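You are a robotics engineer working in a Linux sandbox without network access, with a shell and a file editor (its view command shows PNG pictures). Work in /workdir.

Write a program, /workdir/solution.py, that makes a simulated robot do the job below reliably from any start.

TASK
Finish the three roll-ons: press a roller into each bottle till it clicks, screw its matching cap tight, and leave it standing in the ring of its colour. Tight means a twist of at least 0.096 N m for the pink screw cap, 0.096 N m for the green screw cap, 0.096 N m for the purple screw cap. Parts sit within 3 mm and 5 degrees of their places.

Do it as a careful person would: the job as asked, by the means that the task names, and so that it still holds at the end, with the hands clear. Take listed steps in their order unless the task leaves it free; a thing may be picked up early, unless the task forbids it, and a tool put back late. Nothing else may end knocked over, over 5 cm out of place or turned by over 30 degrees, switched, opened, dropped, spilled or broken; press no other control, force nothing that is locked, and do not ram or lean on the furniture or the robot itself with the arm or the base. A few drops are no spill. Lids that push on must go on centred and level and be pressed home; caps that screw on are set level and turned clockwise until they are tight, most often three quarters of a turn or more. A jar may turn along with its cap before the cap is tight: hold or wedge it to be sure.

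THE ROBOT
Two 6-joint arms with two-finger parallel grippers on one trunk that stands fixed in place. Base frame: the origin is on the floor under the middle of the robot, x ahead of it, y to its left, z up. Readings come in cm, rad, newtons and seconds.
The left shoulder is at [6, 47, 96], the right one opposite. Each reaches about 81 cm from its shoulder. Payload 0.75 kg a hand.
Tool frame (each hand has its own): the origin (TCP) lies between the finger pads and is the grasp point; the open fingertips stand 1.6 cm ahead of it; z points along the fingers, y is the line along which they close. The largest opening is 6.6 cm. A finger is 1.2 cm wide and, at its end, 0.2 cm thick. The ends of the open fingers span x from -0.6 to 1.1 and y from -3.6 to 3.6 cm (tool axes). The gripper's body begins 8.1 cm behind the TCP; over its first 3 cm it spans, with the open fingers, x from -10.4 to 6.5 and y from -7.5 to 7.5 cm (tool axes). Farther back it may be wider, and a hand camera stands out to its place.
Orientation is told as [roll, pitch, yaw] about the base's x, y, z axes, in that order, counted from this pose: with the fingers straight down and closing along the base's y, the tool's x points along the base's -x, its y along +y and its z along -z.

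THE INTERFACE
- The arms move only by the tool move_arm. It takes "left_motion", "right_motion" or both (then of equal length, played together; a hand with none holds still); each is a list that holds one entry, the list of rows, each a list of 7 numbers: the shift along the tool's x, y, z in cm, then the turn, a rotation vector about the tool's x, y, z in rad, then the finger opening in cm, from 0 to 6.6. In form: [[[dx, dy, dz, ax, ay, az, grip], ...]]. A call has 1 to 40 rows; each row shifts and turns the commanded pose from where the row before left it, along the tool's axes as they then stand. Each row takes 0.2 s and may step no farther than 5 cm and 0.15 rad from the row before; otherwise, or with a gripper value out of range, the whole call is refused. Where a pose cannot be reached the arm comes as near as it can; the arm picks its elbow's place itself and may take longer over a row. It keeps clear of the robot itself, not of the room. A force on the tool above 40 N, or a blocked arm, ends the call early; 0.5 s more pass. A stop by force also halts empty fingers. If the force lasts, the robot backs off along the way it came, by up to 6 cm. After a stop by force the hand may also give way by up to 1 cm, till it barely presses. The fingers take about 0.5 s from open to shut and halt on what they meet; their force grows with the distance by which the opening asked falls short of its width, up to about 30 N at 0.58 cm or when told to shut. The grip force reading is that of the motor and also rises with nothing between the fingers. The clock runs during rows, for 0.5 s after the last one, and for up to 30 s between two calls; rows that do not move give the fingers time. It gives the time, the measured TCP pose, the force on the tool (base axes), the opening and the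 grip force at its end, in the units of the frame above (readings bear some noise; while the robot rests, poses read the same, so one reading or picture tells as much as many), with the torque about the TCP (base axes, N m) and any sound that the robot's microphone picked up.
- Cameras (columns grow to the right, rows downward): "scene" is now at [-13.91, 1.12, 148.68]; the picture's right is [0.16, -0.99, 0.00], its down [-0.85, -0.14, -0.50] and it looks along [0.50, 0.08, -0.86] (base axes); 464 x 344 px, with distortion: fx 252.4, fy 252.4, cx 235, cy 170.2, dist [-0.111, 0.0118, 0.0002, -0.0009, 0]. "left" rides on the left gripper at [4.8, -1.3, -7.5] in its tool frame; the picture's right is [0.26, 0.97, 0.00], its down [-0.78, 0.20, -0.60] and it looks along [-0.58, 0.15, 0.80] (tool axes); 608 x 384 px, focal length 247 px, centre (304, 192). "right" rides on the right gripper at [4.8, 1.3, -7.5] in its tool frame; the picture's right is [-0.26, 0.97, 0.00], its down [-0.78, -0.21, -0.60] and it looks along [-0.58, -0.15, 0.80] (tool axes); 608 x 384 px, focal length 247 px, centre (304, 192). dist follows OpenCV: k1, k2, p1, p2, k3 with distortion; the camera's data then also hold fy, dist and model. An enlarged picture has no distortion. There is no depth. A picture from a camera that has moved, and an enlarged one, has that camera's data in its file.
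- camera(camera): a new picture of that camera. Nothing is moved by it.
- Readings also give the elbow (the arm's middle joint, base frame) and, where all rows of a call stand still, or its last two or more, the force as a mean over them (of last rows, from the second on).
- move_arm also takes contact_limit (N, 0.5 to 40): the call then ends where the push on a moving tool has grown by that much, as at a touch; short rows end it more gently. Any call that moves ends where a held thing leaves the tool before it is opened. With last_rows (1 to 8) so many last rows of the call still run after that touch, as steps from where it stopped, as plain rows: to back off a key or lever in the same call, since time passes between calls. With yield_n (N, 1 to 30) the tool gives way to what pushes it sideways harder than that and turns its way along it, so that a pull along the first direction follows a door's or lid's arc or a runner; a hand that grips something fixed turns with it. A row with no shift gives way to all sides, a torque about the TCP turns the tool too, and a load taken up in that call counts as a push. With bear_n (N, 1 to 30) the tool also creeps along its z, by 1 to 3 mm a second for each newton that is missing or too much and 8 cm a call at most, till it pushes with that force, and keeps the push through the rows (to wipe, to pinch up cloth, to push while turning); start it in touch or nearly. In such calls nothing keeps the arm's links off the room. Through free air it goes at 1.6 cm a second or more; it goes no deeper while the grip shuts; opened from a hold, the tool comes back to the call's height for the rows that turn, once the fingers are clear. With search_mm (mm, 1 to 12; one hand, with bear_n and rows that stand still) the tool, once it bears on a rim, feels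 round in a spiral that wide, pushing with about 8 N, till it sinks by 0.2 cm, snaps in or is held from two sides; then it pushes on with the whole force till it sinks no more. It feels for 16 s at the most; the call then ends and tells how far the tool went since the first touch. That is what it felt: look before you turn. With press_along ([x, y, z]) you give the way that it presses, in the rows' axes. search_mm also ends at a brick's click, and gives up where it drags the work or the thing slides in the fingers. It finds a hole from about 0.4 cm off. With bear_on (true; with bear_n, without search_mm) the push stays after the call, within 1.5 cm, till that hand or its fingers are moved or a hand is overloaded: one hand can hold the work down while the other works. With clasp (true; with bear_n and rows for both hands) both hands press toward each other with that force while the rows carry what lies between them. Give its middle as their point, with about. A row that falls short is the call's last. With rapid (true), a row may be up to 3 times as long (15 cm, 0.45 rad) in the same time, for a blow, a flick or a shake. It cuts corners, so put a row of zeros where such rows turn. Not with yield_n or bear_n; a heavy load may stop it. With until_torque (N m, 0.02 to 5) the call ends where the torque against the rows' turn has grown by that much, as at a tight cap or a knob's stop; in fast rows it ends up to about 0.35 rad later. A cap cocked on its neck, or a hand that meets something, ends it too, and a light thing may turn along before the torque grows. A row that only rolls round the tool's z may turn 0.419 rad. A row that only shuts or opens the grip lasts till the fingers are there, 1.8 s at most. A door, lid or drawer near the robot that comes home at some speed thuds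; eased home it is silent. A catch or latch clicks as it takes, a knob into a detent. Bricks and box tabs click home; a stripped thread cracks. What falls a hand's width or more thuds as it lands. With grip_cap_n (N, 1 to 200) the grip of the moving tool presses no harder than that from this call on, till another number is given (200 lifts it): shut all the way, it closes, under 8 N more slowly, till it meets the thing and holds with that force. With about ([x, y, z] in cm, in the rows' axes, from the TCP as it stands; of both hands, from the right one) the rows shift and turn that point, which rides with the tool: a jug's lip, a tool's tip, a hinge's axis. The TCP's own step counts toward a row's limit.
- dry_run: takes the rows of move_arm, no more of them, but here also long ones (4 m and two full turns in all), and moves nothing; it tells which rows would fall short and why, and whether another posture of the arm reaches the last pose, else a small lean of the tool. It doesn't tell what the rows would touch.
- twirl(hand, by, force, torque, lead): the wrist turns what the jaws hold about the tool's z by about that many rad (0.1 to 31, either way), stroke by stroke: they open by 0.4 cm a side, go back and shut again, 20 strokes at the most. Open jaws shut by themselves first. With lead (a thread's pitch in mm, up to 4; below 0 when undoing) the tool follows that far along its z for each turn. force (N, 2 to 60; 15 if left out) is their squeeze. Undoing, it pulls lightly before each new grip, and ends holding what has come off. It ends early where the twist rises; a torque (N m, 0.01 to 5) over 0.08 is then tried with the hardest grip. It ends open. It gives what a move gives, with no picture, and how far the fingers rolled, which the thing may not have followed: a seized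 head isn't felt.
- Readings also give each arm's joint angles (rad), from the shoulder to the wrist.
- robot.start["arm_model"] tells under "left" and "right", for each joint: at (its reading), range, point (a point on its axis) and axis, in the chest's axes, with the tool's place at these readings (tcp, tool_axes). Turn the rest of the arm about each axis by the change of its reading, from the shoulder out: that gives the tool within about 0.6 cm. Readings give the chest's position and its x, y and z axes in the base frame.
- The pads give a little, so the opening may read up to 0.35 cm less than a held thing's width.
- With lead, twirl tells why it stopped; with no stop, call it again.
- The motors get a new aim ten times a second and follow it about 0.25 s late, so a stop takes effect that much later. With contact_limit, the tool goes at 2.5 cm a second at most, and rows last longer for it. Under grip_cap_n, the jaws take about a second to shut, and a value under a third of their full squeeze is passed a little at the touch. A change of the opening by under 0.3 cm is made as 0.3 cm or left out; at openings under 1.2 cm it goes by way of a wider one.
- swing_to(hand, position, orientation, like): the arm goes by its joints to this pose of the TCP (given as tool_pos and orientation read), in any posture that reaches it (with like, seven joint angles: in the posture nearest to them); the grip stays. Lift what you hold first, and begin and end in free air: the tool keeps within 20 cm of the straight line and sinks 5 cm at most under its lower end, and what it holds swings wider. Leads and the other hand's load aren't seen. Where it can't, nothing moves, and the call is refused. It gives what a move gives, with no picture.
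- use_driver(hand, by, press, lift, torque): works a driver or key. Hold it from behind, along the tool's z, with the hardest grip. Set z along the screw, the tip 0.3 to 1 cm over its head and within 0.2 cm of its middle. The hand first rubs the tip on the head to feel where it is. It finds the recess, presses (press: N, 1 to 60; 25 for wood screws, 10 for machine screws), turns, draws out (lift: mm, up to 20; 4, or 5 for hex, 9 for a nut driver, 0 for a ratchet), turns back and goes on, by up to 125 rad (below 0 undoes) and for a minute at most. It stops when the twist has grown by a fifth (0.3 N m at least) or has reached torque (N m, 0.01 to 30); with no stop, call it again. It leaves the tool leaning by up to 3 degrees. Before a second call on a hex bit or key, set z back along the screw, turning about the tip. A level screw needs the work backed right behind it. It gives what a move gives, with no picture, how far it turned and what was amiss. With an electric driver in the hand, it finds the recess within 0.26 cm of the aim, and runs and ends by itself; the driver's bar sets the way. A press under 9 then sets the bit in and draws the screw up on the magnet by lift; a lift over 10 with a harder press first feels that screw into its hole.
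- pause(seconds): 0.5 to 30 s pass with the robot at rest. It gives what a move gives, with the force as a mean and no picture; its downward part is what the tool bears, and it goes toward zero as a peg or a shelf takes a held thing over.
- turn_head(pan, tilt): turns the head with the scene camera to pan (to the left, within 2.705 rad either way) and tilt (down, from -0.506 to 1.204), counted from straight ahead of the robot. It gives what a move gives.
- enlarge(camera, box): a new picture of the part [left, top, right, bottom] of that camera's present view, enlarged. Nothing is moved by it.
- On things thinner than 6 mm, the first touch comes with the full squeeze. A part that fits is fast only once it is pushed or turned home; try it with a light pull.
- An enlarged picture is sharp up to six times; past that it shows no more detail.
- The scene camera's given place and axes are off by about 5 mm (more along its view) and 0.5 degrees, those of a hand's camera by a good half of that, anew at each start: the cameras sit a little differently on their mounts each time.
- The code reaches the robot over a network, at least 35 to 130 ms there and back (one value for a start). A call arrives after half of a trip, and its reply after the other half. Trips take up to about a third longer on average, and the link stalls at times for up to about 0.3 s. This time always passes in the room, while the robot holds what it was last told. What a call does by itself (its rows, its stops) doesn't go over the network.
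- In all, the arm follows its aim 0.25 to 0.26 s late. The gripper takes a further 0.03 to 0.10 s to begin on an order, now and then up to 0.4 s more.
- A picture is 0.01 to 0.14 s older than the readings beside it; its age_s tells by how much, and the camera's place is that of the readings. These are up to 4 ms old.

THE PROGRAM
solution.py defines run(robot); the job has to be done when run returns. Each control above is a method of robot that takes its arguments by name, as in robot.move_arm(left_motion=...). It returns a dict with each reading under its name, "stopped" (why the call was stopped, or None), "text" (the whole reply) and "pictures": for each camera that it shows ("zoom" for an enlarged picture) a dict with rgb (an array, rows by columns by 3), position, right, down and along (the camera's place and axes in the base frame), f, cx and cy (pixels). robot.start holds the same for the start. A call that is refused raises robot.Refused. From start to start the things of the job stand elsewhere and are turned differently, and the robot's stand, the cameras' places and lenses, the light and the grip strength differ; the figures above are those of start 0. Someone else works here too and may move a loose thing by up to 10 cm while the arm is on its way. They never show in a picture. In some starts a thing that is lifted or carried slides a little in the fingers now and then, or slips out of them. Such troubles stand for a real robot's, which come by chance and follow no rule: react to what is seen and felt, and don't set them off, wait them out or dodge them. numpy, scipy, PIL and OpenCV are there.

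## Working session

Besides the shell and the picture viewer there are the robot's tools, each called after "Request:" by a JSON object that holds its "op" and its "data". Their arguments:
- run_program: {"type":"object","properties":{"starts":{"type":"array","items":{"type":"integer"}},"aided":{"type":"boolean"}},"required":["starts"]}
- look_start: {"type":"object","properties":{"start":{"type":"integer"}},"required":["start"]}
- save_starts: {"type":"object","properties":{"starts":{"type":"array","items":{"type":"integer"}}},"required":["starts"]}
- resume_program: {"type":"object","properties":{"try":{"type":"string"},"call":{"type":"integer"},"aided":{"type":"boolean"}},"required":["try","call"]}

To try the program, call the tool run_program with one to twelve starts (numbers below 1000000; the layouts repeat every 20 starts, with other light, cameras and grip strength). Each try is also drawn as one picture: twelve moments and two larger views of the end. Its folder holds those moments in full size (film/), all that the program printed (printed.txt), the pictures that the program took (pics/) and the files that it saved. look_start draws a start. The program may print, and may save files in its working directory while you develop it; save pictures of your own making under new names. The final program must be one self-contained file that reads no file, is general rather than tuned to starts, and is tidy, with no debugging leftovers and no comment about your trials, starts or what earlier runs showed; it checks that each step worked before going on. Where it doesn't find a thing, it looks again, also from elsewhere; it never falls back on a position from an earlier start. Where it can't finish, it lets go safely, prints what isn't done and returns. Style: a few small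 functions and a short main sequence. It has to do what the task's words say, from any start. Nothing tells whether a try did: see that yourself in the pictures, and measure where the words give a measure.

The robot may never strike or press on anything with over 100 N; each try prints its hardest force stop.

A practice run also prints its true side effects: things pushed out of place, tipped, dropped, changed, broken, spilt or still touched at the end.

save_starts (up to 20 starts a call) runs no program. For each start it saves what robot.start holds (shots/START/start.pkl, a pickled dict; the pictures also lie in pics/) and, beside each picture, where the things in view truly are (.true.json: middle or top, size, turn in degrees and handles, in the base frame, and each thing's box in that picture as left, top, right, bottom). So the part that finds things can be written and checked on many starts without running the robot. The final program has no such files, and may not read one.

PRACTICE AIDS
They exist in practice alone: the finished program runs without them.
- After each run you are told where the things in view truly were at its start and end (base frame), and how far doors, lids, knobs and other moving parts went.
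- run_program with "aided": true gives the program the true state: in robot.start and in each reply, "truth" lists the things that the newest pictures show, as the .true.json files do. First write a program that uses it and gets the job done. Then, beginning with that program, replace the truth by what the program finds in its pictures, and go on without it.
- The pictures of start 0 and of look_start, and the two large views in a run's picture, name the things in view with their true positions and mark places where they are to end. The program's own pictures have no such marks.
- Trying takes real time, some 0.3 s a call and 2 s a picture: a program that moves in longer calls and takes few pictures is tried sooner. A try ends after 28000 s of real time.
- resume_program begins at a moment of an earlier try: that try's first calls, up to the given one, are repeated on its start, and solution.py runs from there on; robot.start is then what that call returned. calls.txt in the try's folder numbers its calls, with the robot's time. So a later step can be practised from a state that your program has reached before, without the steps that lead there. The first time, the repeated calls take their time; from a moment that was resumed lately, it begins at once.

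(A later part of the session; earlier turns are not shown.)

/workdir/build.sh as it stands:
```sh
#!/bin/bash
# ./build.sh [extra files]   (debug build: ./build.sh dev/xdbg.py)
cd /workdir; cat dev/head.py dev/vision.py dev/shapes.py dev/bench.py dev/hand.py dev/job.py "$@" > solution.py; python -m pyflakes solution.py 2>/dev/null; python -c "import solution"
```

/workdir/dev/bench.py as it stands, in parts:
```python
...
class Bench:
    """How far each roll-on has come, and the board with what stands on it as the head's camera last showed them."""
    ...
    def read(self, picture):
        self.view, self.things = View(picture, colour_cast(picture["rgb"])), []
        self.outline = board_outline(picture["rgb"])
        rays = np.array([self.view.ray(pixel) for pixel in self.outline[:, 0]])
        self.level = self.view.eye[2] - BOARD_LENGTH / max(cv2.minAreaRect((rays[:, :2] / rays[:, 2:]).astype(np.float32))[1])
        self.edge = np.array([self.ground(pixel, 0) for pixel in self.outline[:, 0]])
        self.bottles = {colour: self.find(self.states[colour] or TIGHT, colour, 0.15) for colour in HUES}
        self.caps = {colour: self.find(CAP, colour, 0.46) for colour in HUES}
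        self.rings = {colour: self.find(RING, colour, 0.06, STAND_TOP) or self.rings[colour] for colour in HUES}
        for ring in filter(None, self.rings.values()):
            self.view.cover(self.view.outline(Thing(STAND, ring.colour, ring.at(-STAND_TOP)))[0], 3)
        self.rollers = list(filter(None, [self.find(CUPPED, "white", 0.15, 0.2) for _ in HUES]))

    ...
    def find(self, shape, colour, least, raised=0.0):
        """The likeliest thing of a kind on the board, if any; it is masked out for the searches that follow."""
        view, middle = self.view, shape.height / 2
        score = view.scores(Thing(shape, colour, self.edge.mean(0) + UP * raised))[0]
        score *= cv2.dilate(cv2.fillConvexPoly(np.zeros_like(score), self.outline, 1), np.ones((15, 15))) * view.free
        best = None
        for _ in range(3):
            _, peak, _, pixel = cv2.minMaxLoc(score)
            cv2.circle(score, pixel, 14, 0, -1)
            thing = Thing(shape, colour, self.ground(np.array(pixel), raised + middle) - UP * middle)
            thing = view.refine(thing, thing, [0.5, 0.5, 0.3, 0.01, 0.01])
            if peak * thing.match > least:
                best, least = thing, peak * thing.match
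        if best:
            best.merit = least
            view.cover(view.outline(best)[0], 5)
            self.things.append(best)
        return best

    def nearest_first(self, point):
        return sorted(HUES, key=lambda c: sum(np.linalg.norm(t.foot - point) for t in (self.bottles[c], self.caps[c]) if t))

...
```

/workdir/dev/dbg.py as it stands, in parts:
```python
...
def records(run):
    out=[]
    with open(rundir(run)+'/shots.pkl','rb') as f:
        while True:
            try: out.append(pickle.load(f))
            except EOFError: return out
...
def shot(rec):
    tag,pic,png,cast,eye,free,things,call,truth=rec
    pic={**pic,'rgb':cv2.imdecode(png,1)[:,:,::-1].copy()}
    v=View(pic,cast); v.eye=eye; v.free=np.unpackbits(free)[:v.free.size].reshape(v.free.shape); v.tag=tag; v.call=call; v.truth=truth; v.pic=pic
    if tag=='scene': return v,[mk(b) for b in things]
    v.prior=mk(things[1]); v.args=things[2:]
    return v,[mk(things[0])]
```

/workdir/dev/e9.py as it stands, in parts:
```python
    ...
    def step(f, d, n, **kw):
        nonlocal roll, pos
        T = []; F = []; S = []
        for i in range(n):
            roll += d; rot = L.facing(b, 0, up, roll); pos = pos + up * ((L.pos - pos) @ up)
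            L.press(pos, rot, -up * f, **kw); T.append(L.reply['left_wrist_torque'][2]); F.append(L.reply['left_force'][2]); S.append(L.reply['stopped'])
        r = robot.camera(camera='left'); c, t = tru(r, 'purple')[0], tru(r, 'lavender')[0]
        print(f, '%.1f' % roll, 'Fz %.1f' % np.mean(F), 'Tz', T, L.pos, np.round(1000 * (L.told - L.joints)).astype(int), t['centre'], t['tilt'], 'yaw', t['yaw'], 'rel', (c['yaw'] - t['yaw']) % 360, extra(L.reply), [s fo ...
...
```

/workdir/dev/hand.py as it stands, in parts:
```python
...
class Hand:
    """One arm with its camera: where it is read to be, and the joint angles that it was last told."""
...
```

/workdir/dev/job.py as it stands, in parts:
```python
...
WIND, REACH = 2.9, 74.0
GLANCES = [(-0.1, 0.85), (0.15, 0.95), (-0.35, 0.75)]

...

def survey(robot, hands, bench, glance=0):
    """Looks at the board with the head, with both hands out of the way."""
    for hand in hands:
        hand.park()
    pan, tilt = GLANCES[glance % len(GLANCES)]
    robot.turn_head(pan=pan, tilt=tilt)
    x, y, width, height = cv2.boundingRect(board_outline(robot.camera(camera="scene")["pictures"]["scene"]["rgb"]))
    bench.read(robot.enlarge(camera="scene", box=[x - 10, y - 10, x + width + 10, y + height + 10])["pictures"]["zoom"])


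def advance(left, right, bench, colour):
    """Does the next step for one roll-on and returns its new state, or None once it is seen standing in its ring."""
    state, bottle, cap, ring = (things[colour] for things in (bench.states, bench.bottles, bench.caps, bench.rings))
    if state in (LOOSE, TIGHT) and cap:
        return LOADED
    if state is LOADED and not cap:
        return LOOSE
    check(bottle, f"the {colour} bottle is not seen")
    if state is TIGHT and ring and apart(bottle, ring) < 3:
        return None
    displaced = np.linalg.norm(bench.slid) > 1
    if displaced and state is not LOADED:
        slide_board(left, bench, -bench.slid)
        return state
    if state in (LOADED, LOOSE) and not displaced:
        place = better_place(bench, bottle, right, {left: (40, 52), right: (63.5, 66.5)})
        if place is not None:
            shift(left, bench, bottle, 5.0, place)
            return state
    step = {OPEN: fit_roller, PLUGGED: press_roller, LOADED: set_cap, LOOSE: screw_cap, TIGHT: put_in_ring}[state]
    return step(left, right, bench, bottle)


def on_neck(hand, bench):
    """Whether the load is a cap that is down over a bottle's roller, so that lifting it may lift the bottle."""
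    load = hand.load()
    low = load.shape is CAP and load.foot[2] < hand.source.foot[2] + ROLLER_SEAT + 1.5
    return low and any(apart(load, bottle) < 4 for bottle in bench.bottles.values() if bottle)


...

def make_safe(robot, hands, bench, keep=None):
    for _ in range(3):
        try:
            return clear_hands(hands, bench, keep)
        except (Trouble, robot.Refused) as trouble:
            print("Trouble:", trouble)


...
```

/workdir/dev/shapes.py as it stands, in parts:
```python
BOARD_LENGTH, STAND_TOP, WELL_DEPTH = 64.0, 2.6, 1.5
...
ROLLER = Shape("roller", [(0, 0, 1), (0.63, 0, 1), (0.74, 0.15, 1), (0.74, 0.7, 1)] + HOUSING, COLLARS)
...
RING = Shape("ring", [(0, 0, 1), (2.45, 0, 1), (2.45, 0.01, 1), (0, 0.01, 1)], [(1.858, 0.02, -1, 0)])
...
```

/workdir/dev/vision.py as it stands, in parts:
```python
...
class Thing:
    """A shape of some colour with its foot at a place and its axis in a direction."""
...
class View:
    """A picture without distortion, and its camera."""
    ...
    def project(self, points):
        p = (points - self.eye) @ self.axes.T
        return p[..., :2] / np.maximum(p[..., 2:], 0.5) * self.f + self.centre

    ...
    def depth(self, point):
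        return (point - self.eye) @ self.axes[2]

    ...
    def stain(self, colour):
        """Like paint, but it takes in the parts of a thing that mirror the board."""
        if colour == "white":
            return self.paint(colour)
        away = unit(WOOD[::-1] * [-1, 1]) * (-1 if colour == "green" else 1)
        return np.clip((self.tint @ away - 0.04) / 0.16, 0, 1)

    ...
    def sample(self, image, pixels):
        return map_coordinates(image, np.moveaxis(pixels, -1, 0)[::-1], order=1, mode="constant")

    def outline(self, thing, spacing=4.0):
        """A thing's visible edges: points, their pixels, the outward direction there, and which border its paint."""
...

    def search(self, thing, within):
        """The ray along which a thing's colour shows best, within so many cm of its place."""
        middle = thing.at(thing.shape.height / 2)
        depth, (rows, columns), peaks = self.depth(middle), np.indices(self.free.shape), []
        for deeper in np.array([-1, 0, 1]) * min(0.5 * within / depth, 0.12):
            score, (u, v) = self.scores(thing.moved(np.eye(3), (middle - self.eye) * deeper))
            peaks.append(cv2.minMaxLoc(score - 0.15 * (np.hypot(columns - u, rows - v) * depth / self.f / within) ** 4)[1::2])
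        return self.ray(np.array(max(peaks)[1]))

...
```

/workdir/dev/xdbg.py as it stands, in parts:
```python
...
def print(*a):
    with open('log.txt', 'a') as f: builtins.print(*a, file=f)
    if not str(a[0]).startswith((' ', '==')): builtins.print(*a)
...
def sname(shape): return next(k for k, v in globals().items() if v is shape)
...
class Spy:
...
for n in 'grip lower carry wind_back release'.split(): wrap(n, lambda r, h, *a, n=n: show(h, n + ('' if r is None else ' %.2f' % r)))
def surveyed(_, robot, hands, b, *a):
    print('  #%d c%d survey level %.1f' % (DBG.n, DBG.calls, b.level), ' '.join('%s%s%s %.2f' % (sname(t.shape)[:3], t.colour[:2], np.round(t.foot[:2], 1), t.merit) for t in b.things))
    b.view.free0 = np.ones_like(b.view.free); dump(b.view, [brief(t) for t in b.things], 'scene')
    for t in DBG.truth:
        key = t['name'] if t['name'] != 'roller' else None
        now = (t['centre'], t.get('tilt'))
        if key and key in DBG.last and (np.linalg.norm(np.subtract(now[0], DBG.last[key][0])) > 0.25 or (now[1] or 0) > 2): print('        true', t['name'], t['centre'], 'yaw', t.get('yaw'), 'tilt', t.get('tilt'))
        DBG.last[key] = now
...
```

```bash
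cd /workdir && python - <<'E'
import glob,re,numpy as np
for d in sorted(glob.glob('runs/03[5-7]_*')+glob.glob('runs/044_*')):
    rings={}; out=[]
    L=[l for l in open(d+'/log.txt') if 'survey level' in l]
    for l in L:
        it={(a,b):(np.array([float(x) for x in c.split()]),float(m)) for a,b,c,m in re.findall(r'([A-Z]{3})(\w\w)\[([^\]]*)\] ([\d.]+)',l)}
        for (a,b),(p,m) in it.items():
            if a=='RIN': rings[b]=p
    print(d[5:],[ '%s %.1f m%.2f'%(b,np.linalg.norm(p-rings[b]),m) for (a,b),(p,m) in it.items() if a=='TIG'])
E
```

```text
035_start27 ['pu 1.6 m0.52', 'gr 1.1 m0.57', 'pi 1.6 m0.53']
035_start28 ['pu 1.5 m0.54', 'gr 1.3 m0.58', 'pi 1.5 m0.58']
035_start31 ['pu 1.6 m0.51', 'gr 1.3 m0.59', 'pi 1.6 m0.56']
035_start34 ['pu 1.3 m0.51', 'gr 1.1 m0.51', 'pi 1.3 m0.59']
035_start35 ['pu 1.6 m0.52', 'gr 1.5 m0.61', 'pi 1.9 m0.56']
035_start36 ['pu 1.9 m0.54', 'gr 1.3 m0.58', 'pi 1.5 m0.55']
035_start37 ['pu 1.6 m0.53', 'gr 1.2 m0.53', 'pi 1.1 m0.51']
035_start38 ['pu 1.1 m0.42', 'pi 1.1 m0.55']
035_start39 ['pu 1.6 m0.51', 'gr 1.2 m0.53', 'pi 1.3 m0.58']
035_start40 ['pu 1.7 m0.54', 'gr 1.4 m0.59', 'pi 1.6 m0.57']
036_start41 ['pu 1.5 m0.46', 'gr 1.6 m0.43', 'pi 1.1 m0.50']
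037_start42 ['pu 1.7 m0.52', 'gr 1.3 m0.57', 'pi 1.7 m0.58']
037_start43 ['pu 1.4 m0.47', 'pi 1.3 m0.61']
037_start44 ['pu 1.7 m0.56', 'gr 1.3 m0.62', 'pi 1.5 m0.58']
037_start45 ['pu 6.8 m0.47', 'gr 0.8 m0.54', 'pi 5.0 m0.49']
037_start46 ['pu 1.4 m0.53', 'gr 1.3 m0.57', 'pi 1.6 m0.58']
037_start47 ['pu 1.7 m0.50', 'gr 1.3 m0.57', 'pi 1.5 m0.55']
037_start48 ['pu 1.6 m0.50', 'gr 1.2 m0.57', 'pi 1.7 m0.57']
037_start49 ['pu 1.8 m0.53', 'gr 1.5 m0.58', 'pi 1.9 m0.58']
037_start50 ['pu 1.8 m0.55', 'gr 1.4 m0.57', 'pi 1.4 m0.59']
037_start51 ['pu 1.5 m0.50', 'gr 1.2 m0.58', 'pi 1.5 m0.47']
037_start52 ['pu 1.6 m0.52', 'gr 1.2 m0.60', 'pi 1.6 m0.57']
037_start53 ['pu 1.8 m0.52', 'gr 1.3 m0.57', 'pi 1.2 m0.58']
044_start43 ['pu 1.8 m0.54', 'gr 1.3 m0.60', 'pi 1.7 m0.56']
044_start45 ['pu 1.8 m0.53', 'gr 1.4 m0.58', 'pi 1.8 m0.55']
```

```bash
cd /workdir && mkdir -p old/ctx7 && cp -r dev old/ctx7/dev_start && python - <<'E'
def sub(f,a,b):
    s=open(f).read(); assert s.count(a)==1,(f,a,s.count(a)); open(f,'w').write(s.replace(a,b))
sub('dev/vision.py','''    def search(self, thing, within):''','''    def contrast(self, thing):
        """How much more of a thing's colour lies just inside its outline than just outside."""
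        _, pixels, normals, painted = self.outline(thing, 2)
        band = normals * 0.2 * thing.shape.radius * self.f / self.depth(thing.foot) / (1 + 2 * thing.shape.flat)
        paint = self.paint(thing.colour) * self.free
        return (self.sample(paint, pixels - band) - self.sample(paint, pixels + band))[painted].mean()

    def search(self, thing, within):''')
sub('dev/bench.py','''            _, peak, _, pixel = cv2.minMaxLoc(score)
''','''            pixel = cv2.minMaxLoc(score)[3]
''')
sub('dev/bench.py','''            if peak * thing.match > least:
                best, least = thing, peak * thing.match
        if best:
            best.merit = least
''','''            merit = view.contrast(thing) * thing.match
            if merit > least:
                best, least = thing, merit
        if best:
''')
sub('dev/bench.py','colour, 0.15) for','colour, 0.18) for')
sub('dev/bench.py','colour, 0.46) for','colour, 0.55) for')
sub('dev/bench.py','colour, 0.06, STAND_TOP)','colour, 0.07, STAND_TOP)')
sub('dev/bench.py','"white", 0.15, 0.2)','"white", 0.17, 0.2)')
sub('dev/job.py','(-0.35, 0.75)]','(0.05, 0.75)]')
s=open('dev/job.py').read()
a=s.index('def make_safe(')
s=s[:a]+'''def attempt(step, *arguments):
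    """Tells whether a step went without trouble of any kind."""
    try:
        step(*arguments)
    except Exception as trouble:
        print("Trouble:", trouble)
        return False
    return True


def make_safe(hands, bench, keep=None):
    for _ in range(3):
        if attempt(clear_hands, hands, bench, keep):
            break


def finish(robot, hands, bench, colour):
    """Works on one roll-on till it is done, or trouble has come too often."""
    troubles = 0
    for _ in range(20):
        if not attempt(advance, robot, hands, bench, colour, troubles):
            make_safe(hands, bench, keep=ROLLER)
            troubles += 1
        if not bench.states[colour] or troubles > 5:
            break


def run(robot):
    hands = left, right = Hand(robot, "left"), Hand(robot, "right")
    left.mate, right.mate = right, left
    bench = Bench()
    if any(attempt(survey, robot, hands, bench, glance) for glance in range(len(GLANCES))):
        for colour in bench.nearest_first(right.pivots[0]):
            finish(robot, hands, bench, colour)
    make_safe(hands, bench)
    for colour, state in bench.states.items():
        if state:
            print(f"Not done: the {colour} roll-on")
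'''
s=s.replace('def advance(left, right, bench, colour):','def next_step(left, right, bench, colour):')
s=s.replace('def survey(robot, hands, bench, glance=0):','def survey(robot, hands, bench, glance):')
s=s.replace('''def on_neck(hand, bench):''','''def advance(robot, hands, bench, colour, glance):
    survey(robot, hands, bench, glance)
    bench.states[colour] = next_step(*hands, bench, colour)


def on_neck(hand, bench):''')
open('dev/job.py','w').write(s)
sub('dev/xdbg.py','''def surveyed(''','''_contrast = View.contrast
def contrast(view, thing): c = _contrast(view, thing); thing.merit = c * thing.match; return c
View.contrast = contrast
_attempt = attempt
def attempt(step, *a):
    def told(*a):
        import traceback
        try: step(*a)
        except Exception as e:
            if type(e).__name__ not in ('Trouble', 'Refused'): print('ODD', repr(e)[:200], ' < '.join('%s:%d' % (f.name, f.lineno) for f in traceback.extract_tb(e.__traceback__)[::-1][:8]))
            raise
    return _attempt(told, *a)
def surveyed(''')
E
./build.sh dev/xdbg.py
```

```text
(no output)
```

```bash
cd /workdir && cat > dev/e15.py <<'E'

def run(robot):
    robot = Spy(robot)
    hands = left, right = Hand(robot, "left"), Hand(robot, "right")
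    left.mate, right.mate = right, left
    bench = Bench()
    for g in range(3):
        survey(robot, hands, bench, g)
        print('G', g, ' '.join('%s%s %.2f' % (sname(t.shape)[:3], t.colour[:2], t.merit) for t in bench.things), 'level %.1f' % bench.level)
E
./build.sh dev/xdbg.py dev/e15.py
```

```text
(no output)
```

Request:
{"op": "run_program", "data": {"starts": [0,1,3,6,9,12], "aided": true}}

```text
start 0: the program ran to its end; ended at 11 s after 11 calls; force stops 0; side effects: none; picture: runs/045_start0/film.png
truly, at the start (base frame, cm): counter stand middle [56.5, -4.4, 76.2], turned -47.0 degrees; rose bottle middle [40.4, 16.8, 78.7], turned -47.0 degrees; mint bottle middle [48.2, 8.3, 78.7], turned -47.0 degrees; lavender bottle middle [39.5, 8.2, 78.7], turned -47.0 degrees; roller middle [30.0, 5.2, 76.4], turned -47.0 degrees; pink screw cap middle [64.0, -28.1, 76.6], turned -47.0 degrees; roller middle [33.7, 1.1, 76.4], turned -47.0 degrees; green screw cap middle [73.4, -22.8, 76.6], turned -47.0 degrees; roller middle [37.5, -2.9, 76.4], turned -47.0 degrees; purple screw cap middle [64.0, -19.2, 76.6], turned -47.0 degrees; roll-on kit board middle [53.9, -6.8, 74.9], turned -47.0 degrees
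truly, at the end (base frame, cm): counter stand middle [56.5, -4.4, 76.2], turned -47.0 degrees; rose bottle middle [40.4, 16.8, 78.7], turned -47.0 degrees; mint bottle middle [48.2, 8.3, 78.7], turned -47.0 degrees; lavender bottle middle [39.5, 8.2, 78.7], turned -47.0 degrees; roller middle [30.0, 5.2, 76.4], turned -47.0 degrees; pink screw cap middle [64.0, -28.1, 76.6], turned -47.0 degrees; roller middle [33.7, 1.1, 76.4], turned -47.0 degrees; green screw cap middle [73.4, -22.8, 76.6], turned -47.0 degrees; roller middle [37.5, -2.9, 76.4], turned -47.0 degrees; purple screw cap middle [64.0, -19.2, 76.6], turned -47.0 degrees
G 0 OPEpu 0.43 OPEgr 0.44 OPEpi 0.47 CAPpu 0.95 CAPgr 0.96 CAPpi 0.90 RINpu 0.54 RINgr 0.46 RINpi 0.33 CUPwh 0.30 CUPwh 0.28 CUPwh 0.26 level 74.5
G 1 OPEpu 0.43 OPEgr 0.41 OPEpi 0.51 CAPpu 0.96 CAPgr 0.98 CAPpi 0.90 RINpu 0.59 RINgr 0.47 RINpi 0.33 CUPwh 0.31 CUPwh 0.26 CUPwh 0.26 level 74.5
G 2 OPEpu 0.37 OPEgr 0.41 OPEpi 0.47 CAPpu 0.92 CAPgr 0.96 CAPpi 0.88 RINpu 0.53 RINgr 0.45 RINpi 0.35 CUPwh 0.29 CUPwh 0.27 CUPwh 0.24 level 74.5

start 1: the program ran to its end; ended at 11 s after 11 calls; force stops 0; side effects: none; picture: runs/045_start1/film.png
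truly, at the start (base frame, cm): counter stand middle [56.5, -5.1, 76.2], turned -45.0 degrees; rose bottle middle [39.4, 15.4, 78.7], turned -45.0 degrees; mint bottle middle [47.6, 7.3, 78.7], turned -45.0 degrees; lavender bottle middle [38.9, 6.7, 78.7], turned -45.0 degrees; roller middle [29.6, 3.3, 76.4], turned -45.0 degrees; pink screw cap middle [65.1, -28.4, 76.6], turned -45.0 degrees; green screw cap middle [74.2, -22.7, 76.6], turned -45.0 degrees; roller middle [37.4, -4.4, 76.4], turned -45.0 degrees; purple screw cap middle [64.7, -19.5, 76.6], turned -45.0 degrees; roll-on leaflet middle [64.7, 22.4, 87.3], turned -45.0 degrees; roll-on kit board middle [54.0, -7.5, 74.9], turned -45.0 degrees
truly, at the end (base frame, cm): counter stand middle [56.5, -5.1, 76.2], turned -45.0 degrees; rose bottle middle [39.4, 15.4, 78.7], turned -45.0 degrees; mint bottle middle [47.6, 7.3, 78.7], turned -45.0 degrees; lavender bottle middle [38.9, 6.7, 78.7], turned -45.0 degrees; roller middle [29.6, 3.3, 76.4], turned -45.0 degrees; pink screw cap middle [65.1, -28.4, 76.6], turned -45.0 degrees; roller middle [33.5, -0.6, 76.4], turned -45.0 degrees; green screw cap middle [74.2, -22.7, 76.6], turned -45.0 degrees; roller middle [37.4, -4.4, 76.4], turned -45.0 degrees; purple screw cap middle [64.7, -19.5, 76.6], turned -45.0 degrees
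G 0 OPEpu 0.46 OPEgr 0.44 OPEpi 0.50 CAPpu 0.92 CAPgr 0.98 CAPpi 0.84 RINpu 0.35 RINgr 0.31 RINpi 0.43 CUPwh 0.24 CUPwh 0.24 CUPwh 0.24 level 76.2
G 1 OPEpu 0.47 OPEgr 0.44 OPEpi 0.53 CAPpu 0.96 CAPgr 0.97 CAPpi 0.93 RINpu 0.56 RINgr 0.40 RINpi 0.46 CUPwh 0.28 CUPwh 0.26 CUPwh 0.26 level 75.9
G 2 OPEpu 0.44 OPEgr 0.47 OPEpi 0.52 CAPpu 0.93 CAPgr 0.98 CAPpi 0.95 RINpu 0.41 RINgr 0.33 RINpi 0.47 CUPwh 0.28 CUPwh 0.25 CUPwh 0.22 level 76.0

start 3: the program ran to its end; ended at 11 s after 11 calls; force stops 0; side effects: none; picture: runs/045_start3/film.png
truly, at the start (base frame, cm): counter stand middle [57.3, -4.5, 76.2], turned -48.0 degrees; rose bottle middle [41.5, 17.0, 78.7], turned -48.0 degrees; mint bottle middle [49.1, 8.4, 78.7], turned -48.0 degrees; lavender bottle middle [40.4, 8.4, 78.7], turned -48.0 degrees; roller middle [30.9, 5.5, 76.4], turned -48.0 degrees; pink screw cap middle [64.4, -28.2, 76.6], turned -48.0 degrees; roller middle [34.6, 1.4, 76.4], turned -48.0 degrees; green screw cap middle [73.9, -23.1, 76.6], turned -48.0 degrees; purple screw cap middle [64.6, -19.4, 76.6], turned -48.0 degrees
truly, at the end (base frame, cm): counter stand middle [57.3, -4.5, 76.2], turned -48.0 degrees; rose bottle middle [41.5, 17.0, 78.7], turned -48.0 degrees; mint bottle middle [49.1, 8.4, 78.7], turned -48.0 degrees; lavender bottle middle [40.4, 8.4, 78.7], turned -48.0 degrees; roller middle [30.9, 5.5, 76.4], turned -48.0 degrees; pink screw cap middle [64.4, -28.2, 76.6], turned -48.0 degrees; roller middle [34.6, 1.4, 76.4], turned -48.0 degrees; green screw cap middle [73.9, -23.1, 76.6], turned -48.0 degrees; roller middle [38.2, -2.7, 76.4], turned -48.0 degrees; purple screw cap middle [64.6, -19.4, 76.6], turned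 -48.0 degrees
G 0 OPEpu 0.36 OPEgr 0.45 OPEpi 0.47 CAPpu 0.91 CAPgr 0.97 CAPpi 0.94 RINpu 0.48 RINgr 0.42 RINpi 0.45 CUPwh 0.30 CUPwh 0.28 CUPwh 0.27 level 74.3
G 1 OPEpu 0.43 OPEgr 0.41 OPEpi 0.49 CAPpu 0.96 CAPgr 0.97 CAPpi 0.91 RINpu 0.58 RINgr 0.49 RINpi 0.48 CUPwh 0.32 CUPwh 0.31 CUPwh 0.30 level 74.3
G 2 OPEpu 0.36 OPEgr 0.46 OPEpi 0.47 CAPpu 0.93 CAPgr 0.98 CAPpi 0.91 RINpu 0.52 RINgr 0.46 RINpi 0.45 CUPwh 0.31 CUPwh 0.28 CUPwh 0.27 level 74.2

start 6: the program ran to its end; ended at 11 s after 11 calls; force stops 0; side effects: none; picture: runs/045_start6/film.png
truly, at the start (base frame, cm): counter stand middle [56.9, -4.8, 76.2], turned -46.0 degrees; rose bottle middle [40.3, 16.0, 78.7], turned -46.0 degrees; mint bottle middle [48.2, 7.8, 78.7], turned -46.0 degrees; lavender bottle middle [39.5, 7.4, 78.7], turned -46.0 degrees; roller middle [30.1, 4.2, 76.4], turned -46.0 degrees; pink screw cap middle [64.9, -28.2, 76.6], turned -46.0 degrees; roller middle [34.0, 0.2, 76.4], turned -46.0 degrees; green screw cap middle [74.2, -22.7, 76.6], turned -46.0 degrees; roller middle [37.8, -3.7, 76.4], turned -46.0 degrees; purple screw cap middle [64.7, -19.4, 76.6], turned -46.0 degrees
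truly, at the end (base frame, cm): counter stand middle [56.9, -4.8, 76.2], turned -46.0 degrees; rose bottle middle [40.3, 16.0, 78.7], turned -46.0 degrees; mint bottle middle [48.2, 7.8, 78.7], turned -46.0 degrees; lavender bottle middle [39.5, 7.4, 78.7], turned -46.0 degrees; roller middle [30.1, 4.2, 76.4], turned -46.0 degrees; pink screw cap middle [64.9, -28.2, 76.6], turned -46.0 degrees; roller middle [34.0, 0.2, 76.4], turned -46.0 degrees; green screw cap middle [74.2, -22.7, 76.6], turned -46.0 degrees; roller middle [37.8, -3.7, 76.4], turned -46.0 degrees; purple screw cap middle [64.7, -19.4, 76.6], turned -46.0 degrees
G 0 OPEpu 0.39 OPEgr 0.41 OPEpi 0.44 CAPpu 0.83 CAPgr 0.96 CAPpi 0.89 RINpu 0.42 RINgr 0.32 RINpi 0.23 CUPwh 0.30 CUPwh 0.30 CUPwh 0.25 level 75.3
G 1 OPEpu 0.40 OPEgr 0.42 OPEpi 0.43 CAPpu 0.90 CAPgr 0.97 CAPpi 0.90 RINpu 0.53 RINgr 0.38 RINpi 0.29 CUPwh 0.31 CUPwh 0.31 CUPwh 0.28 level 75.5
G 2 OPEpu 0.35 OPEgr 0.42 OPEpi 0.44 CAPpu 0.88 CAPgr 0.95 CAPpi 0.89 RINpu 0.45 RINgr 0.28 RINpi 0.23 CUPwh 0.32 CUPwh 0.26 CUPwh 0.21 level 75.3

start 9: the program ran to its end; ended at 11 s after 11 calls; force stops 0; side effects: none; picture: runs/045_start9/film.png
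truly, at the start (base frame, cm): counter stand middle [55.8, -5.1, 76.2], turned -46.0 degrees; rose bottle middle [39.2, 15.7, 78.7], turned -46.0 degrees; mint bottle middle [47.2, 7.4, 78.7], turned -46.0 degrees; lavender bottle middle [38.5, 7.1, 78.7], turned -46.0 degrees; roller middle [29.1, 3.8, 76.4], turned -46.0 degrees; pink screw cap middle [64.0, -28.5, 76.6], turned -46.0 degrees; roller middle [32.9, -0.1, 76.4], turned -46.0 degrees; green screw cap middle [73.3, -23.0, 76.6], turned -46.0 degrees; roller middle [36.8, -4.1, 76.4], turned -46.0 degrees; purple screw cap middle [63.8, -19.7, 76.6], turned -46.0 degrees; roll-on kit board middle [53.3, -7.5, 74.9], turned -46.0 degrees
truly, at the end (base frame, cm): counter stand middle [55.8, -5.1, 76.2], turned -46.0 degrees; rose bottle middle [39.2, 15.7, 78.7], turned -46.0 degrees; mint bottle middle [47.2, 7.4, 78.7], turned -46.0 degrees; lavender bottle middle [38.5, 7.1, 78.7], turned -46.0 degrees; roller middle [29.1, 3.8, 76.4], turned -46.0 degrees; pink screw cap middle [64.0, -28.5, 76.6], turned -46.0 degrees; roller middle [32.9, -0.1, 76.4], turned -46.0 degrees; green screw cap middle [73.3, -23.0, 76.6], turned -46.0 degrees; roller middle [36.8, -4.1, 76.4], turned -46.0 degrees; purple screw cap middle [63.8, -19.7, 76.6], turned -46.0 degrees
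G 0 OPEpu 0.46 OPEgr 0.47 OPEpi 0.53 CAPpu 0.98 CAPgr 0.97 CAPpi 0.90 RINpu 0.54 RINgr 0.44 RINpi 0.51 CUPwh 0.30 CUPwh 0.29 CUPwh 0.24 level 74.4
G 1 OPEpu 0.51 OPEgr 0.47 OPEpi 0.53 CAPpu 0.96 CAPgr 0.99 CAPpi 0.91 RINpu 0.66 RINgr 0.53 RINpi 0.59 CUPwh 0.33 CUPwh 0.29 CUPwh 0.27 level 74.4
G 2 OPEpu 0.46 OPEgr 0.48 OPEpi 0.51 CAPpu 0.98 CAPgr 0.99 CAPpi 0.91 RINpu 0.55 RINgr 0.40 RINpi 0.56 CUPwh 0.34 CUPwh 0.27 CUPwh 0.26 level 74.4

start 12: the program ran to its end; ended at 11 s after 11 calls; force stops 0; side effects: none; picture: runs/045_start12/film.png
truly, at the start (base frame, cm): counter stand middle [56.0, -3.4, 76.2], turned -45.0 degrees; rose bottle middle [39.0, 17.1, 78.7], turned -45.0 degrees; mint bottle middle [47.2, 9.0, 78.7], turned -45.0 degrees; lavender bottle middle [38.5, 8.5, 78.7], turned -45.0 degrees; roller middle [29.1, 5.1, 76.4], turned -45.0 degrees; pink screw cap middle [64.5, -26.7, 76.6], turned -45.0 degrees; roller middle [33.0, 1.2, 76.4], turned -45.0 degrees; green screw cap middle [73.7, -21.1, 76.6], turned -45.0 degrees; roller middle [36.9, -2.7, 76.4], turned -45.0 degrees; purple screw cap middle [64.1, -17.9, 76.6], turned -45.0 degrees; roll-on kit board middle [53.5, -5.9, 74.9], turned -45.0 degrees; roll-on leaflet middle [71.2, 23.5, 87.3], turned -40.0 degrees
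truly, at the end (base frame, cm): counter stand middle [56.0, -3.4, 76.2], turned -45.0 degrees; rose bottle middle [39.0, 17.1, 78.7], turned -45.0 degrees; mint bottle middle [47.2, 9.0, 78.7], turned -45.0 degrees; lavender bottle middle [38.5, 8.5, 78.7], turned -45.0 degrees; roller middle [29.1, 5.1, 76.4], turned -45.0 degrees; pink screw cap middle [64.5, -26.7, 76.6], turned -45.0 degrees; roller middle [33.0, 1.2, 76.4], turned -45.0 degrees; green screw cap middle [73.7, -21.1, 76.6], turned -45.0 degrees; roller middle [36.9, -2.7, 76.4], turned -45.0 degrees; purple screw cap middle [64.1, -17.9, 76.6], turned -45.0 degrees
G 0 OPEpu 0.40 OPEgr 0.41 OPEpi 0.47 CAPpu 0.89 CAPgr 0.93 CAPpi 0.96 RINpu 0.36 RINgr 0.41 CUPwh 0.27 CUPwh 0.25 CUPwh 0.24 level 75.1
G 1 OPEpu 0.38 OPEgr 0.41 OPEpi 0.47 CAPpu 0.87 CAPgr 0.96 CAPpi 0.94 RINpu 0.52 RINgr 0.33 CUPwh 0.29 CUPwh 0.24 CUPwh 0.23 level 75.0
G 2 OPEpu 0.37 OPEgr 0.42 OPEpi 0.49 CAPpu 0.91 CAPgr 0.94 CAPpi 0.92 RINpu 0.45 RINgr 0.38 CUPwh 0.27 CUPwh 0.24 CUPwh 0.23 level 75.1
```

```bash
cd /workdir && cat dev/dbg.py | head -40; cat > tmp/q1.py <<'E'
for f in 'head vision shapes bench dbg'.split(): exec(open(f'dev/{f}.py').read())
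import sys
ims=[]
for run in ('045_start12','045_start6','045_start9'):
  for i,s in enumerate(records(run)):
    if i: continue
    v,T=shot(s)
    g=[t for t in T if t.shape is RING and t.colour=='green'][0]
    u,w=np.rint(v.project(g.foot)).astype(int)
    crop=lambda im: cv2.resize(im[w-50:w+50,u-70:u+70].astype(np.float32),None,fx=4,fy=4,interpolation=cv2.INTER_CUBIC)
    ims.append(np.hstack([crop(v.rgb)[:,:,::-1],np.dstack([crop(v.paint('pink'))*255]*3), np.dstack([crop(v.stain('pink'))*255]*3)]))
    print(run,'cast',v.cast)
    p=Thing(RING,'pink',g.foot+np.array([-3.95,3.95,0]))
    a=np.linspace(0,6.28,12,endpoint=False)
    px=v.project(p.foot+2.15*np.c_[np.cos(a),np.sin(a),0*a])
    print(np.round([v.sample(v.tint[...,k],px) for k in (0,1)],2)); print(np.round([v.sample(v.rgb[...,k],px) for k in (0,1,2)]))
    px=v.project(g.foot+np.array([[-2,2,0]])+np.array([[1.8,1.8,0],[-1.8,-1.8,0]]))
    print('white',np.round([v.sample(v.tint[...,k],px) for k in (0,1)],2),np.round([v.sample(v.rgb[...,k],px) for k in (0,1,2)]))
cv2.imwrite('tmp/a.png',np.clip(np.vstack(ims),0,255).astype(np.uint8))
E
python tmp/q1.py
```

```text
import pickle,json,glob,sys,os
np.set_printoptions(precision=2,suppress=True,linewidth=200)
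def draw(v,things,z=2,pad=25,size=None,text='',whole=False):
    H,W=v.free.shape
    if whole or not things: lo,hi=np.array([0,0]),np.array([W,H])
    else:
        us=np.vstack([v.outline(t)[1] for t in things])
        lo=np.clip(us.min(0)-pad,0,[W-10,H-10]).astype(int); hi=np.maximum(np.clip(us.max(0)+pad,0,[W,H]).astype(int),lo+10)
    if size: z=min(size[0]/(hi-lo)[0],size[1]/(hi-lo)[1])
    im=cv2.resize(v.rgb[lo[1]:hi[1],lo[0]:hi[0],::-1].astype(np.uint8),None,fx=z,fy=z,interpolation=cv2.INTER_CUBIC)
    for t in things:
        P,u,n,pa=v.outline(t); fr=v.sample(v.free,u)>0
        for a,b,c in zip((u-lo+.5)*z-.5,pa,fr): cv2.circle(im,tuple((a*16).astype(int)),12,(255,0,0) if not c else (0,255,255) if b else (0,0,255),-1,cv2.LINE_AA,4)
    if size:
        c=np.zeros((size[1],size[0],3),np.uint8); c[:min(size[1],im.shape[0]),:min(size[0],im.shape[1])]=im[:size[1],:size[0]]; im=c
    for i,l in enumerate(text.split('\n')): cv2.putText(im,l,(2,12+13*i),0,.42,(0,0,0),3); cv2.putText(im,l,(2,12+13*i),0,.42,(255,255,255),1)
    return im
def tile(ims,cols,out='tmp/a.png'):
    ims=list(ims)
    while len(ims)%cols: ims.append(np.zeros_like(ims[0]))
    cv2.imwrite(out,np.vstack([np.hstack(ims[i:i+cols]) for i in range(0,len(ims),cols)]))
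def rundir(run): return glob.glob(f'runs/{run}')[0] if os.path.isdir(f'runs/{run}') else sorted(glob.glob(f'runs/{run}*'))[0]
def records(run):
    out=[]
    with open(rundir(run)+'/shots.pkl','rb') as f:
        while True:
            try: out.append(pickle.load(f))
            except EOFError: return out
def mk(b):
    t=Thing(globals()[b[0]],*b[1:4]); t.match=b[4]; t.name=b[0]; return t
def shot(rec):
    tag,pic,png,cast,eye,free,things,call,truth=rec
    pic={**pic,'rgb':cv2.imdecode(png,1)[:,:,::-1].copy()}
    v=View(pic,cast); v.eye=eye; v.free=np.unpackbits(free)[:v.free.size].reshape(v.free.shape); v.tag=tag; v.call=call; v.truth=truth; v.pic=pic
    if tag=='scene': return v,[mk(b) for b in things]
    v.prior=mk(things[1]); v.args=things[2:]
    return v,[mk(things[0])]Traceback (most recent call last):
  File "/workdir/tmp/q1.py", line 12, in <module>
    print(run,'cast',v.cast)
                     ^^^^^^
AttributeError: 'View' object has no attribute 'cast'
```

View /workdir/tmp/a.png

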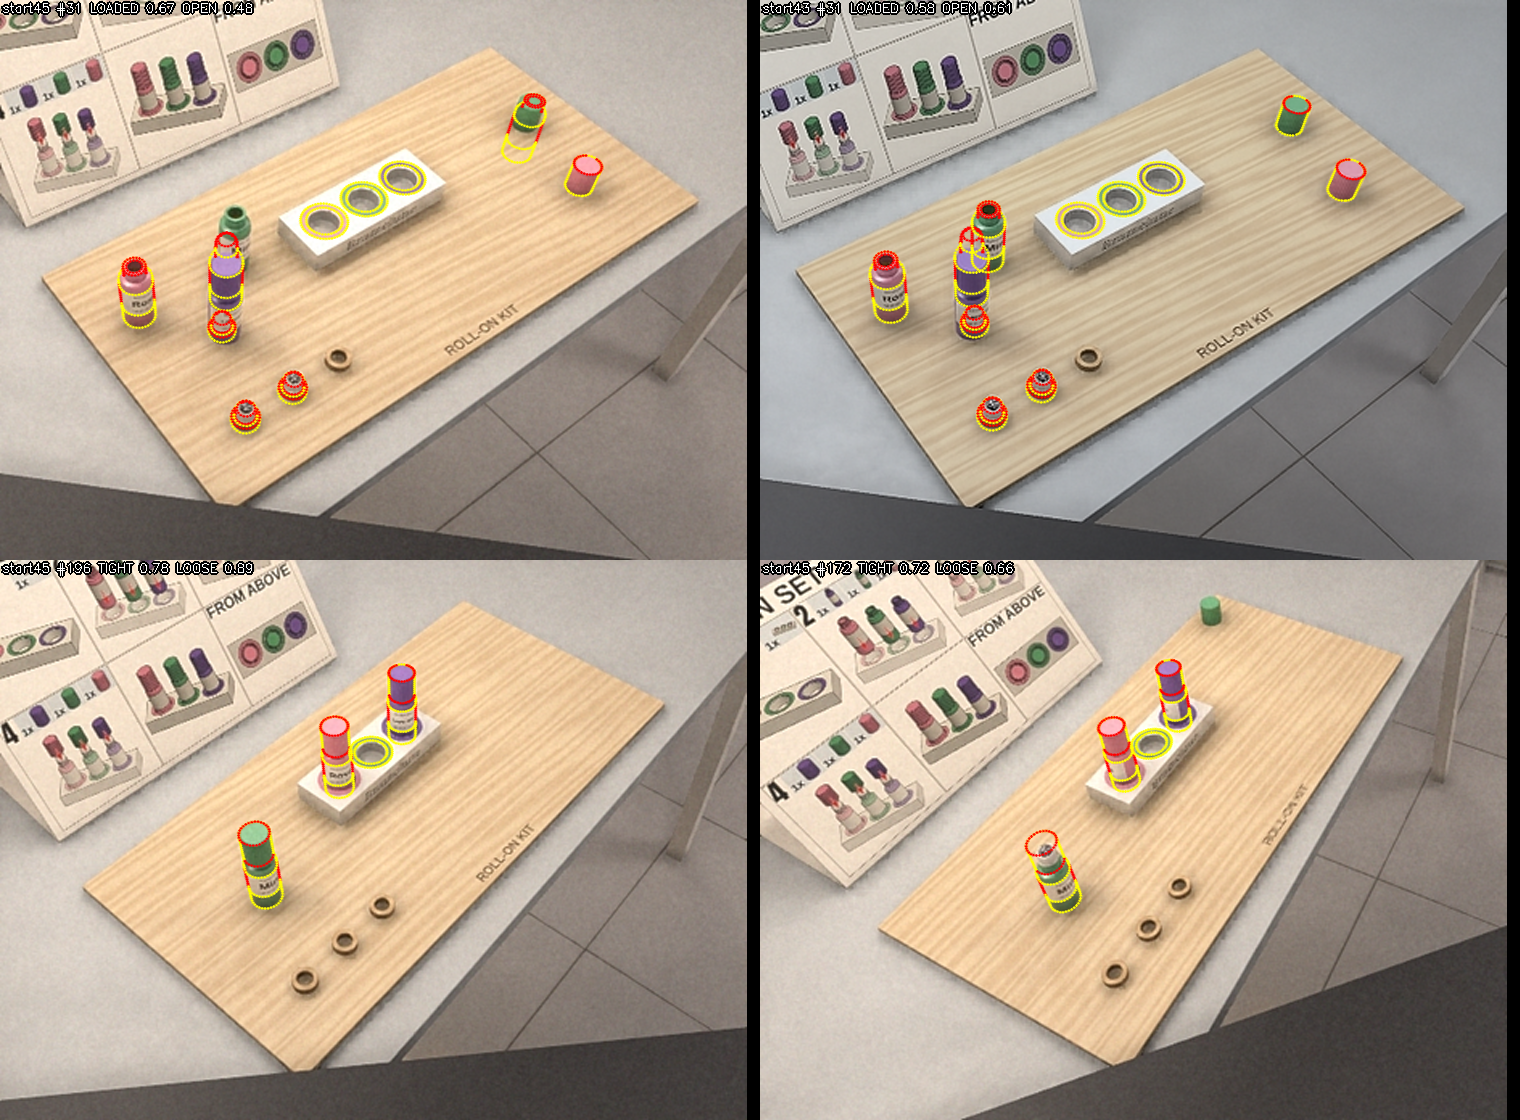

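```bash
cd /workdir && sed -i "s/v.cast)/s[3])/" tmp/q1.py && python tmp/q1.py
```

```text
045_start12 cast [0.01 0.01]
[[0.07 0.09 0.09 0.09 0.08 0.08 0.09 0.09 0.13 0.11 0.09 0.08]
 [0.03 0.04 0.04 0.04 0.04 0.04 0.04 0.04 0.05 0.05 0.04 0.04]]
[[244. 243. 244. 244. 247. 249. 245. 242. 245. 245. 243. 242.]
 [219. 214. 218. 216. 223. 222. 218. 214. 207. 210. 212. 212.]
 [231. 227. 233. 230. 238. 235. 232. 228. 222. 225. 227. 226.]]
white [[-0.01 -0.01]
 [-0.01 -0.01]] [[255. 254.]
 [255. 254.]
 [254. 255.]]
045_start6 cast [ 0.03 -0.05]
[[0.18 0.17 0.2  0.19 0.14 0.13 0.12 0.11 0.14 0.19 0.2  0.18]
 [0.05 0.05 0.07 0.07 0.06 0.05 0.05 0.05 0.06 0.07 0.06 0.05]]
[[238. 240. 241. 240. 244. 239. 245. 245. 242. 239. 247. 236.]
 [185. 185. 182. 181. 199. 196. 205. 207. 195. 182. 187. 182.]
 [187. 188. 188. 187. 201. 197. 206. 209. 198. 188. 192. 185.]]
white [[-0.03 -0.03]
 [ 0.03  0.03]] [[255. 255.]
 [255. 253.]
 [250. 248.]]
045_start9 cast [0.01 0.05]
[[0.2  0.23 0.25 0.25 0.2  0.18 0.18 0.21 0.25 0.28 0.26 0.2 ]
 [0.04 0.05 0.05 0.05 0.04 0.03 0.03 0.04 0.05 0.06 0.06 0.03]]
[[190. 195. 196. 195. 193. 199. 199. 190. 198. 202. 202. 199.]
 [145. 145. 143. 143. 149. 160. 160. 145. 145. 145. 150. 155.]
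 [163. 164. 162. 163. 166. 176. 175. 163. 164. 166. 169. 172.]]
white [[-0.01 -0.01]
 [-0.04 -0.04]] [[224. 222.]
 [225. 223.]
 [227. 225.]]
```

View /workdir/tmp/a.png

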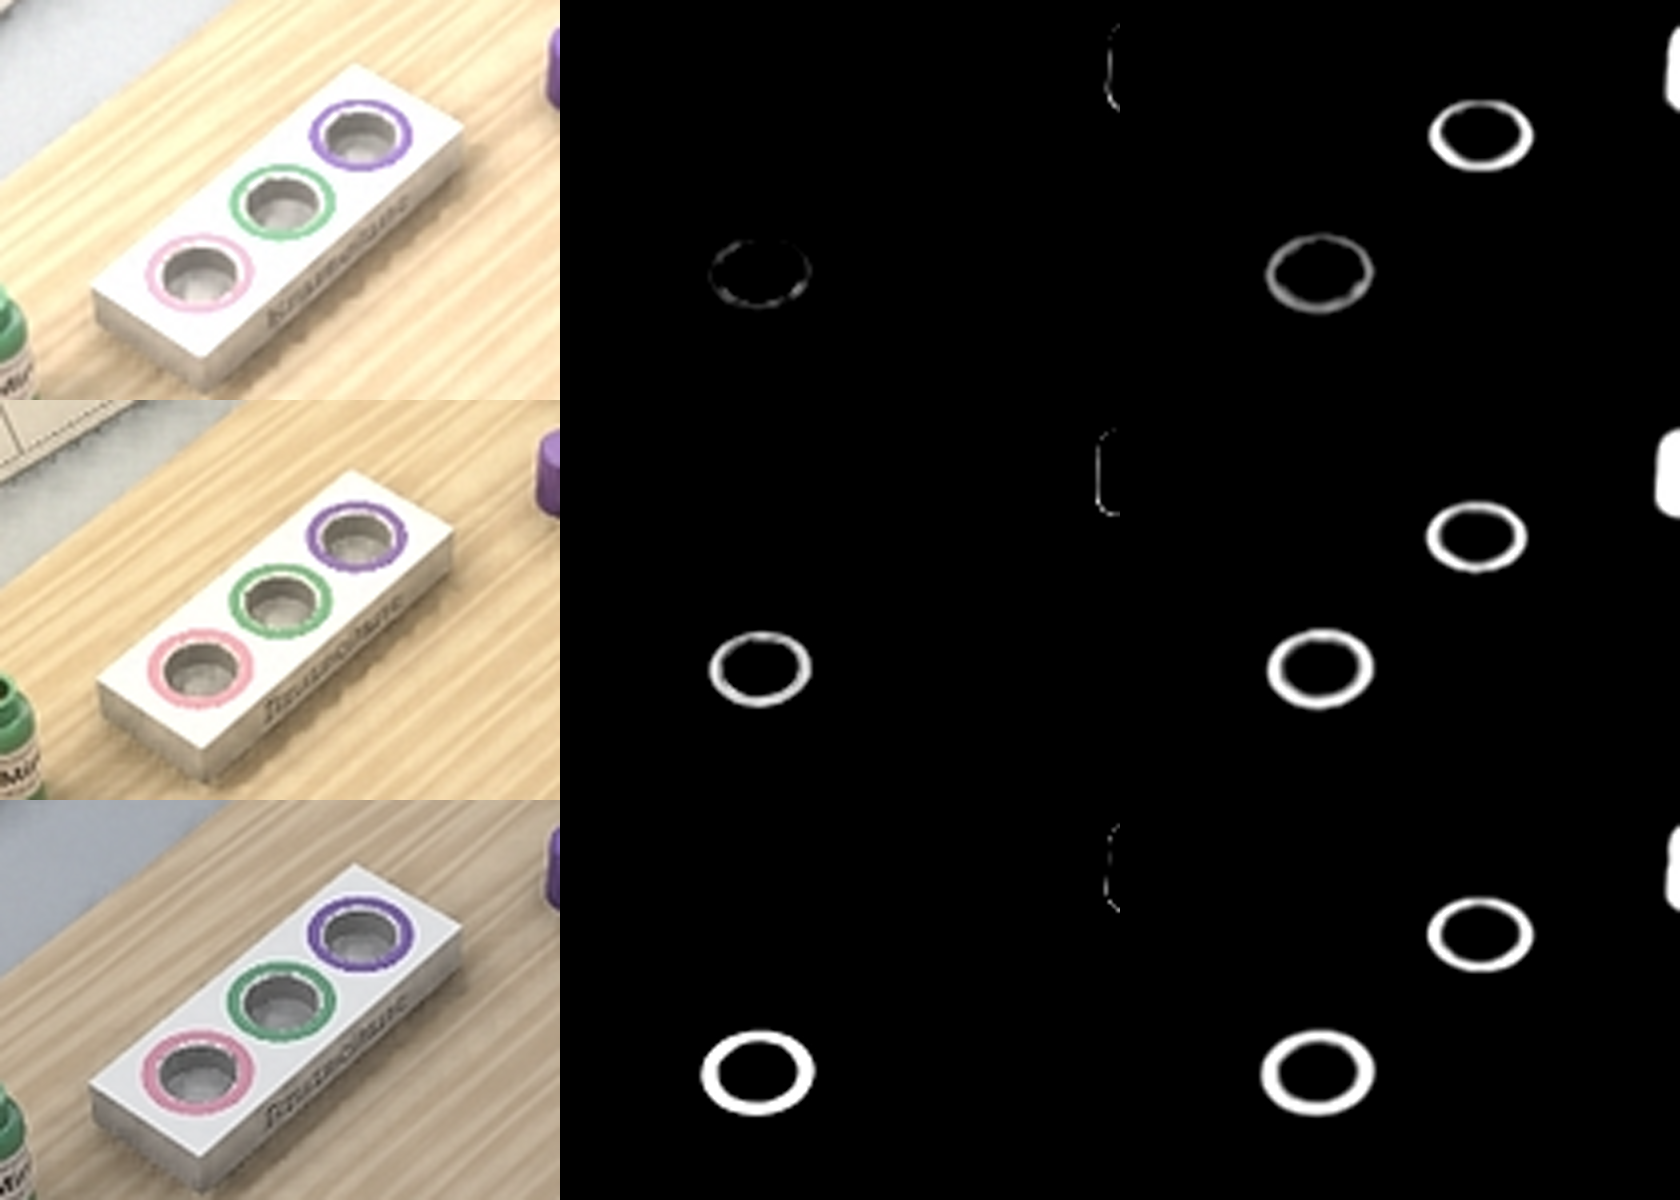

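Request:
{"op": "save_starts", "data": {"starts": [1000,1001,1002,1003,1004,1005,1006,1007,1008,1009,1010,1011,1012,1013,1014,1015,1016,1017,1018,1019]}}

```text
shots/1000: start.pkl, pics/000_scene.true.json, pics/000_right.true.json, pics/000_left.true.json
shots/1001: start.pkl, pics/000_scene.true.json, pics/000_right.true.json, pics/000_left.true.json
shots/1002: start.pkl, pics/000_scene.true.json, pics/000_right.true.json, pics/000_left.true.json
shots/1003: start.pkl, pics/000_scene.true.json, pics/000_right.true.json, pics/000_left.true.json
shots/1004: start.pkl, pics/000_scene.true.json, pics/000_right.true.json, pics/000_left.true.json
shots/1005: start.pkl, pics/000_scene.true.json, pics/000_right.true.json, pics/000_left.true.json
shots/1006: start.pkl, pics/000_scene.true.json, pics/000_right.true.json, pics/000_left.true.json
shots/1007: start.pkl, pics/000_scene.true.json, pics/000_right.true.json, pics/000_left.true.json
shots/1008: start.pkl, pics/000_scene.true.json, pics/000_right.true.json, pics/000_left.true.json
shots/1009: start.pkl, pics/000_scene.true.json, pics/000_right.true.json, pics/000_left.true.json
shots/1010: start.pkl, pics/000_scene.true.json, pics/000_right.true.json, pics/000_left.true.json
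shots/1011: start.pkl, pics/000_scene.true.json, pics/000_right.true.json, pics/000_left.true.json
shots/1012: start.pkl, pics/000_scene.true.json, pics/000_right.true.json, pics/000_left.true.json
shots/1013: start.pkl, pics/000_scene.true.json, pics/000_right.true.json, pics/000_left.true.json
shots/1014: start.pkl, pics/000_scene.true.json, pics/000_right.true.json, pics/000_left.true.json
shots/1015: start.pkl, pics/000_scene.true.json, pics/000_right.true.json, pics/000_left.true.json
shots/1016: start.pkl, pics/000_scene.true.json, pics/000_right.true.json, pics/000_left.true.json
shots/1017: start.pkl, pics/000_scene.true.json, pics/000_right.true.json, pics/000_left.true.json
shots/1018: start.pkl, pics/000_scene.true.json, pics/000_right.true.json, pics/000_left.true.json
shots/1019: start.pkl, pics/000_scene.true.json, pics/000_right.true.json, pics/000_left.true.json
```

```bash
cd /workdir; ls shots | wc -l; ls shots/1000 shots/1000/pics; df -h /workdir | tail -1
```

```text
40
shots/1000:
pics
start.pkl

shots/1000/pics:
000_left.json
000_left.png
000_left.true.json
000_right.json
000_right.png
000_right.true.json
000_scene.json
000_scene.png
000_scene.true.json
/dev/vda        252G  6.7G   75G   9% /
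```

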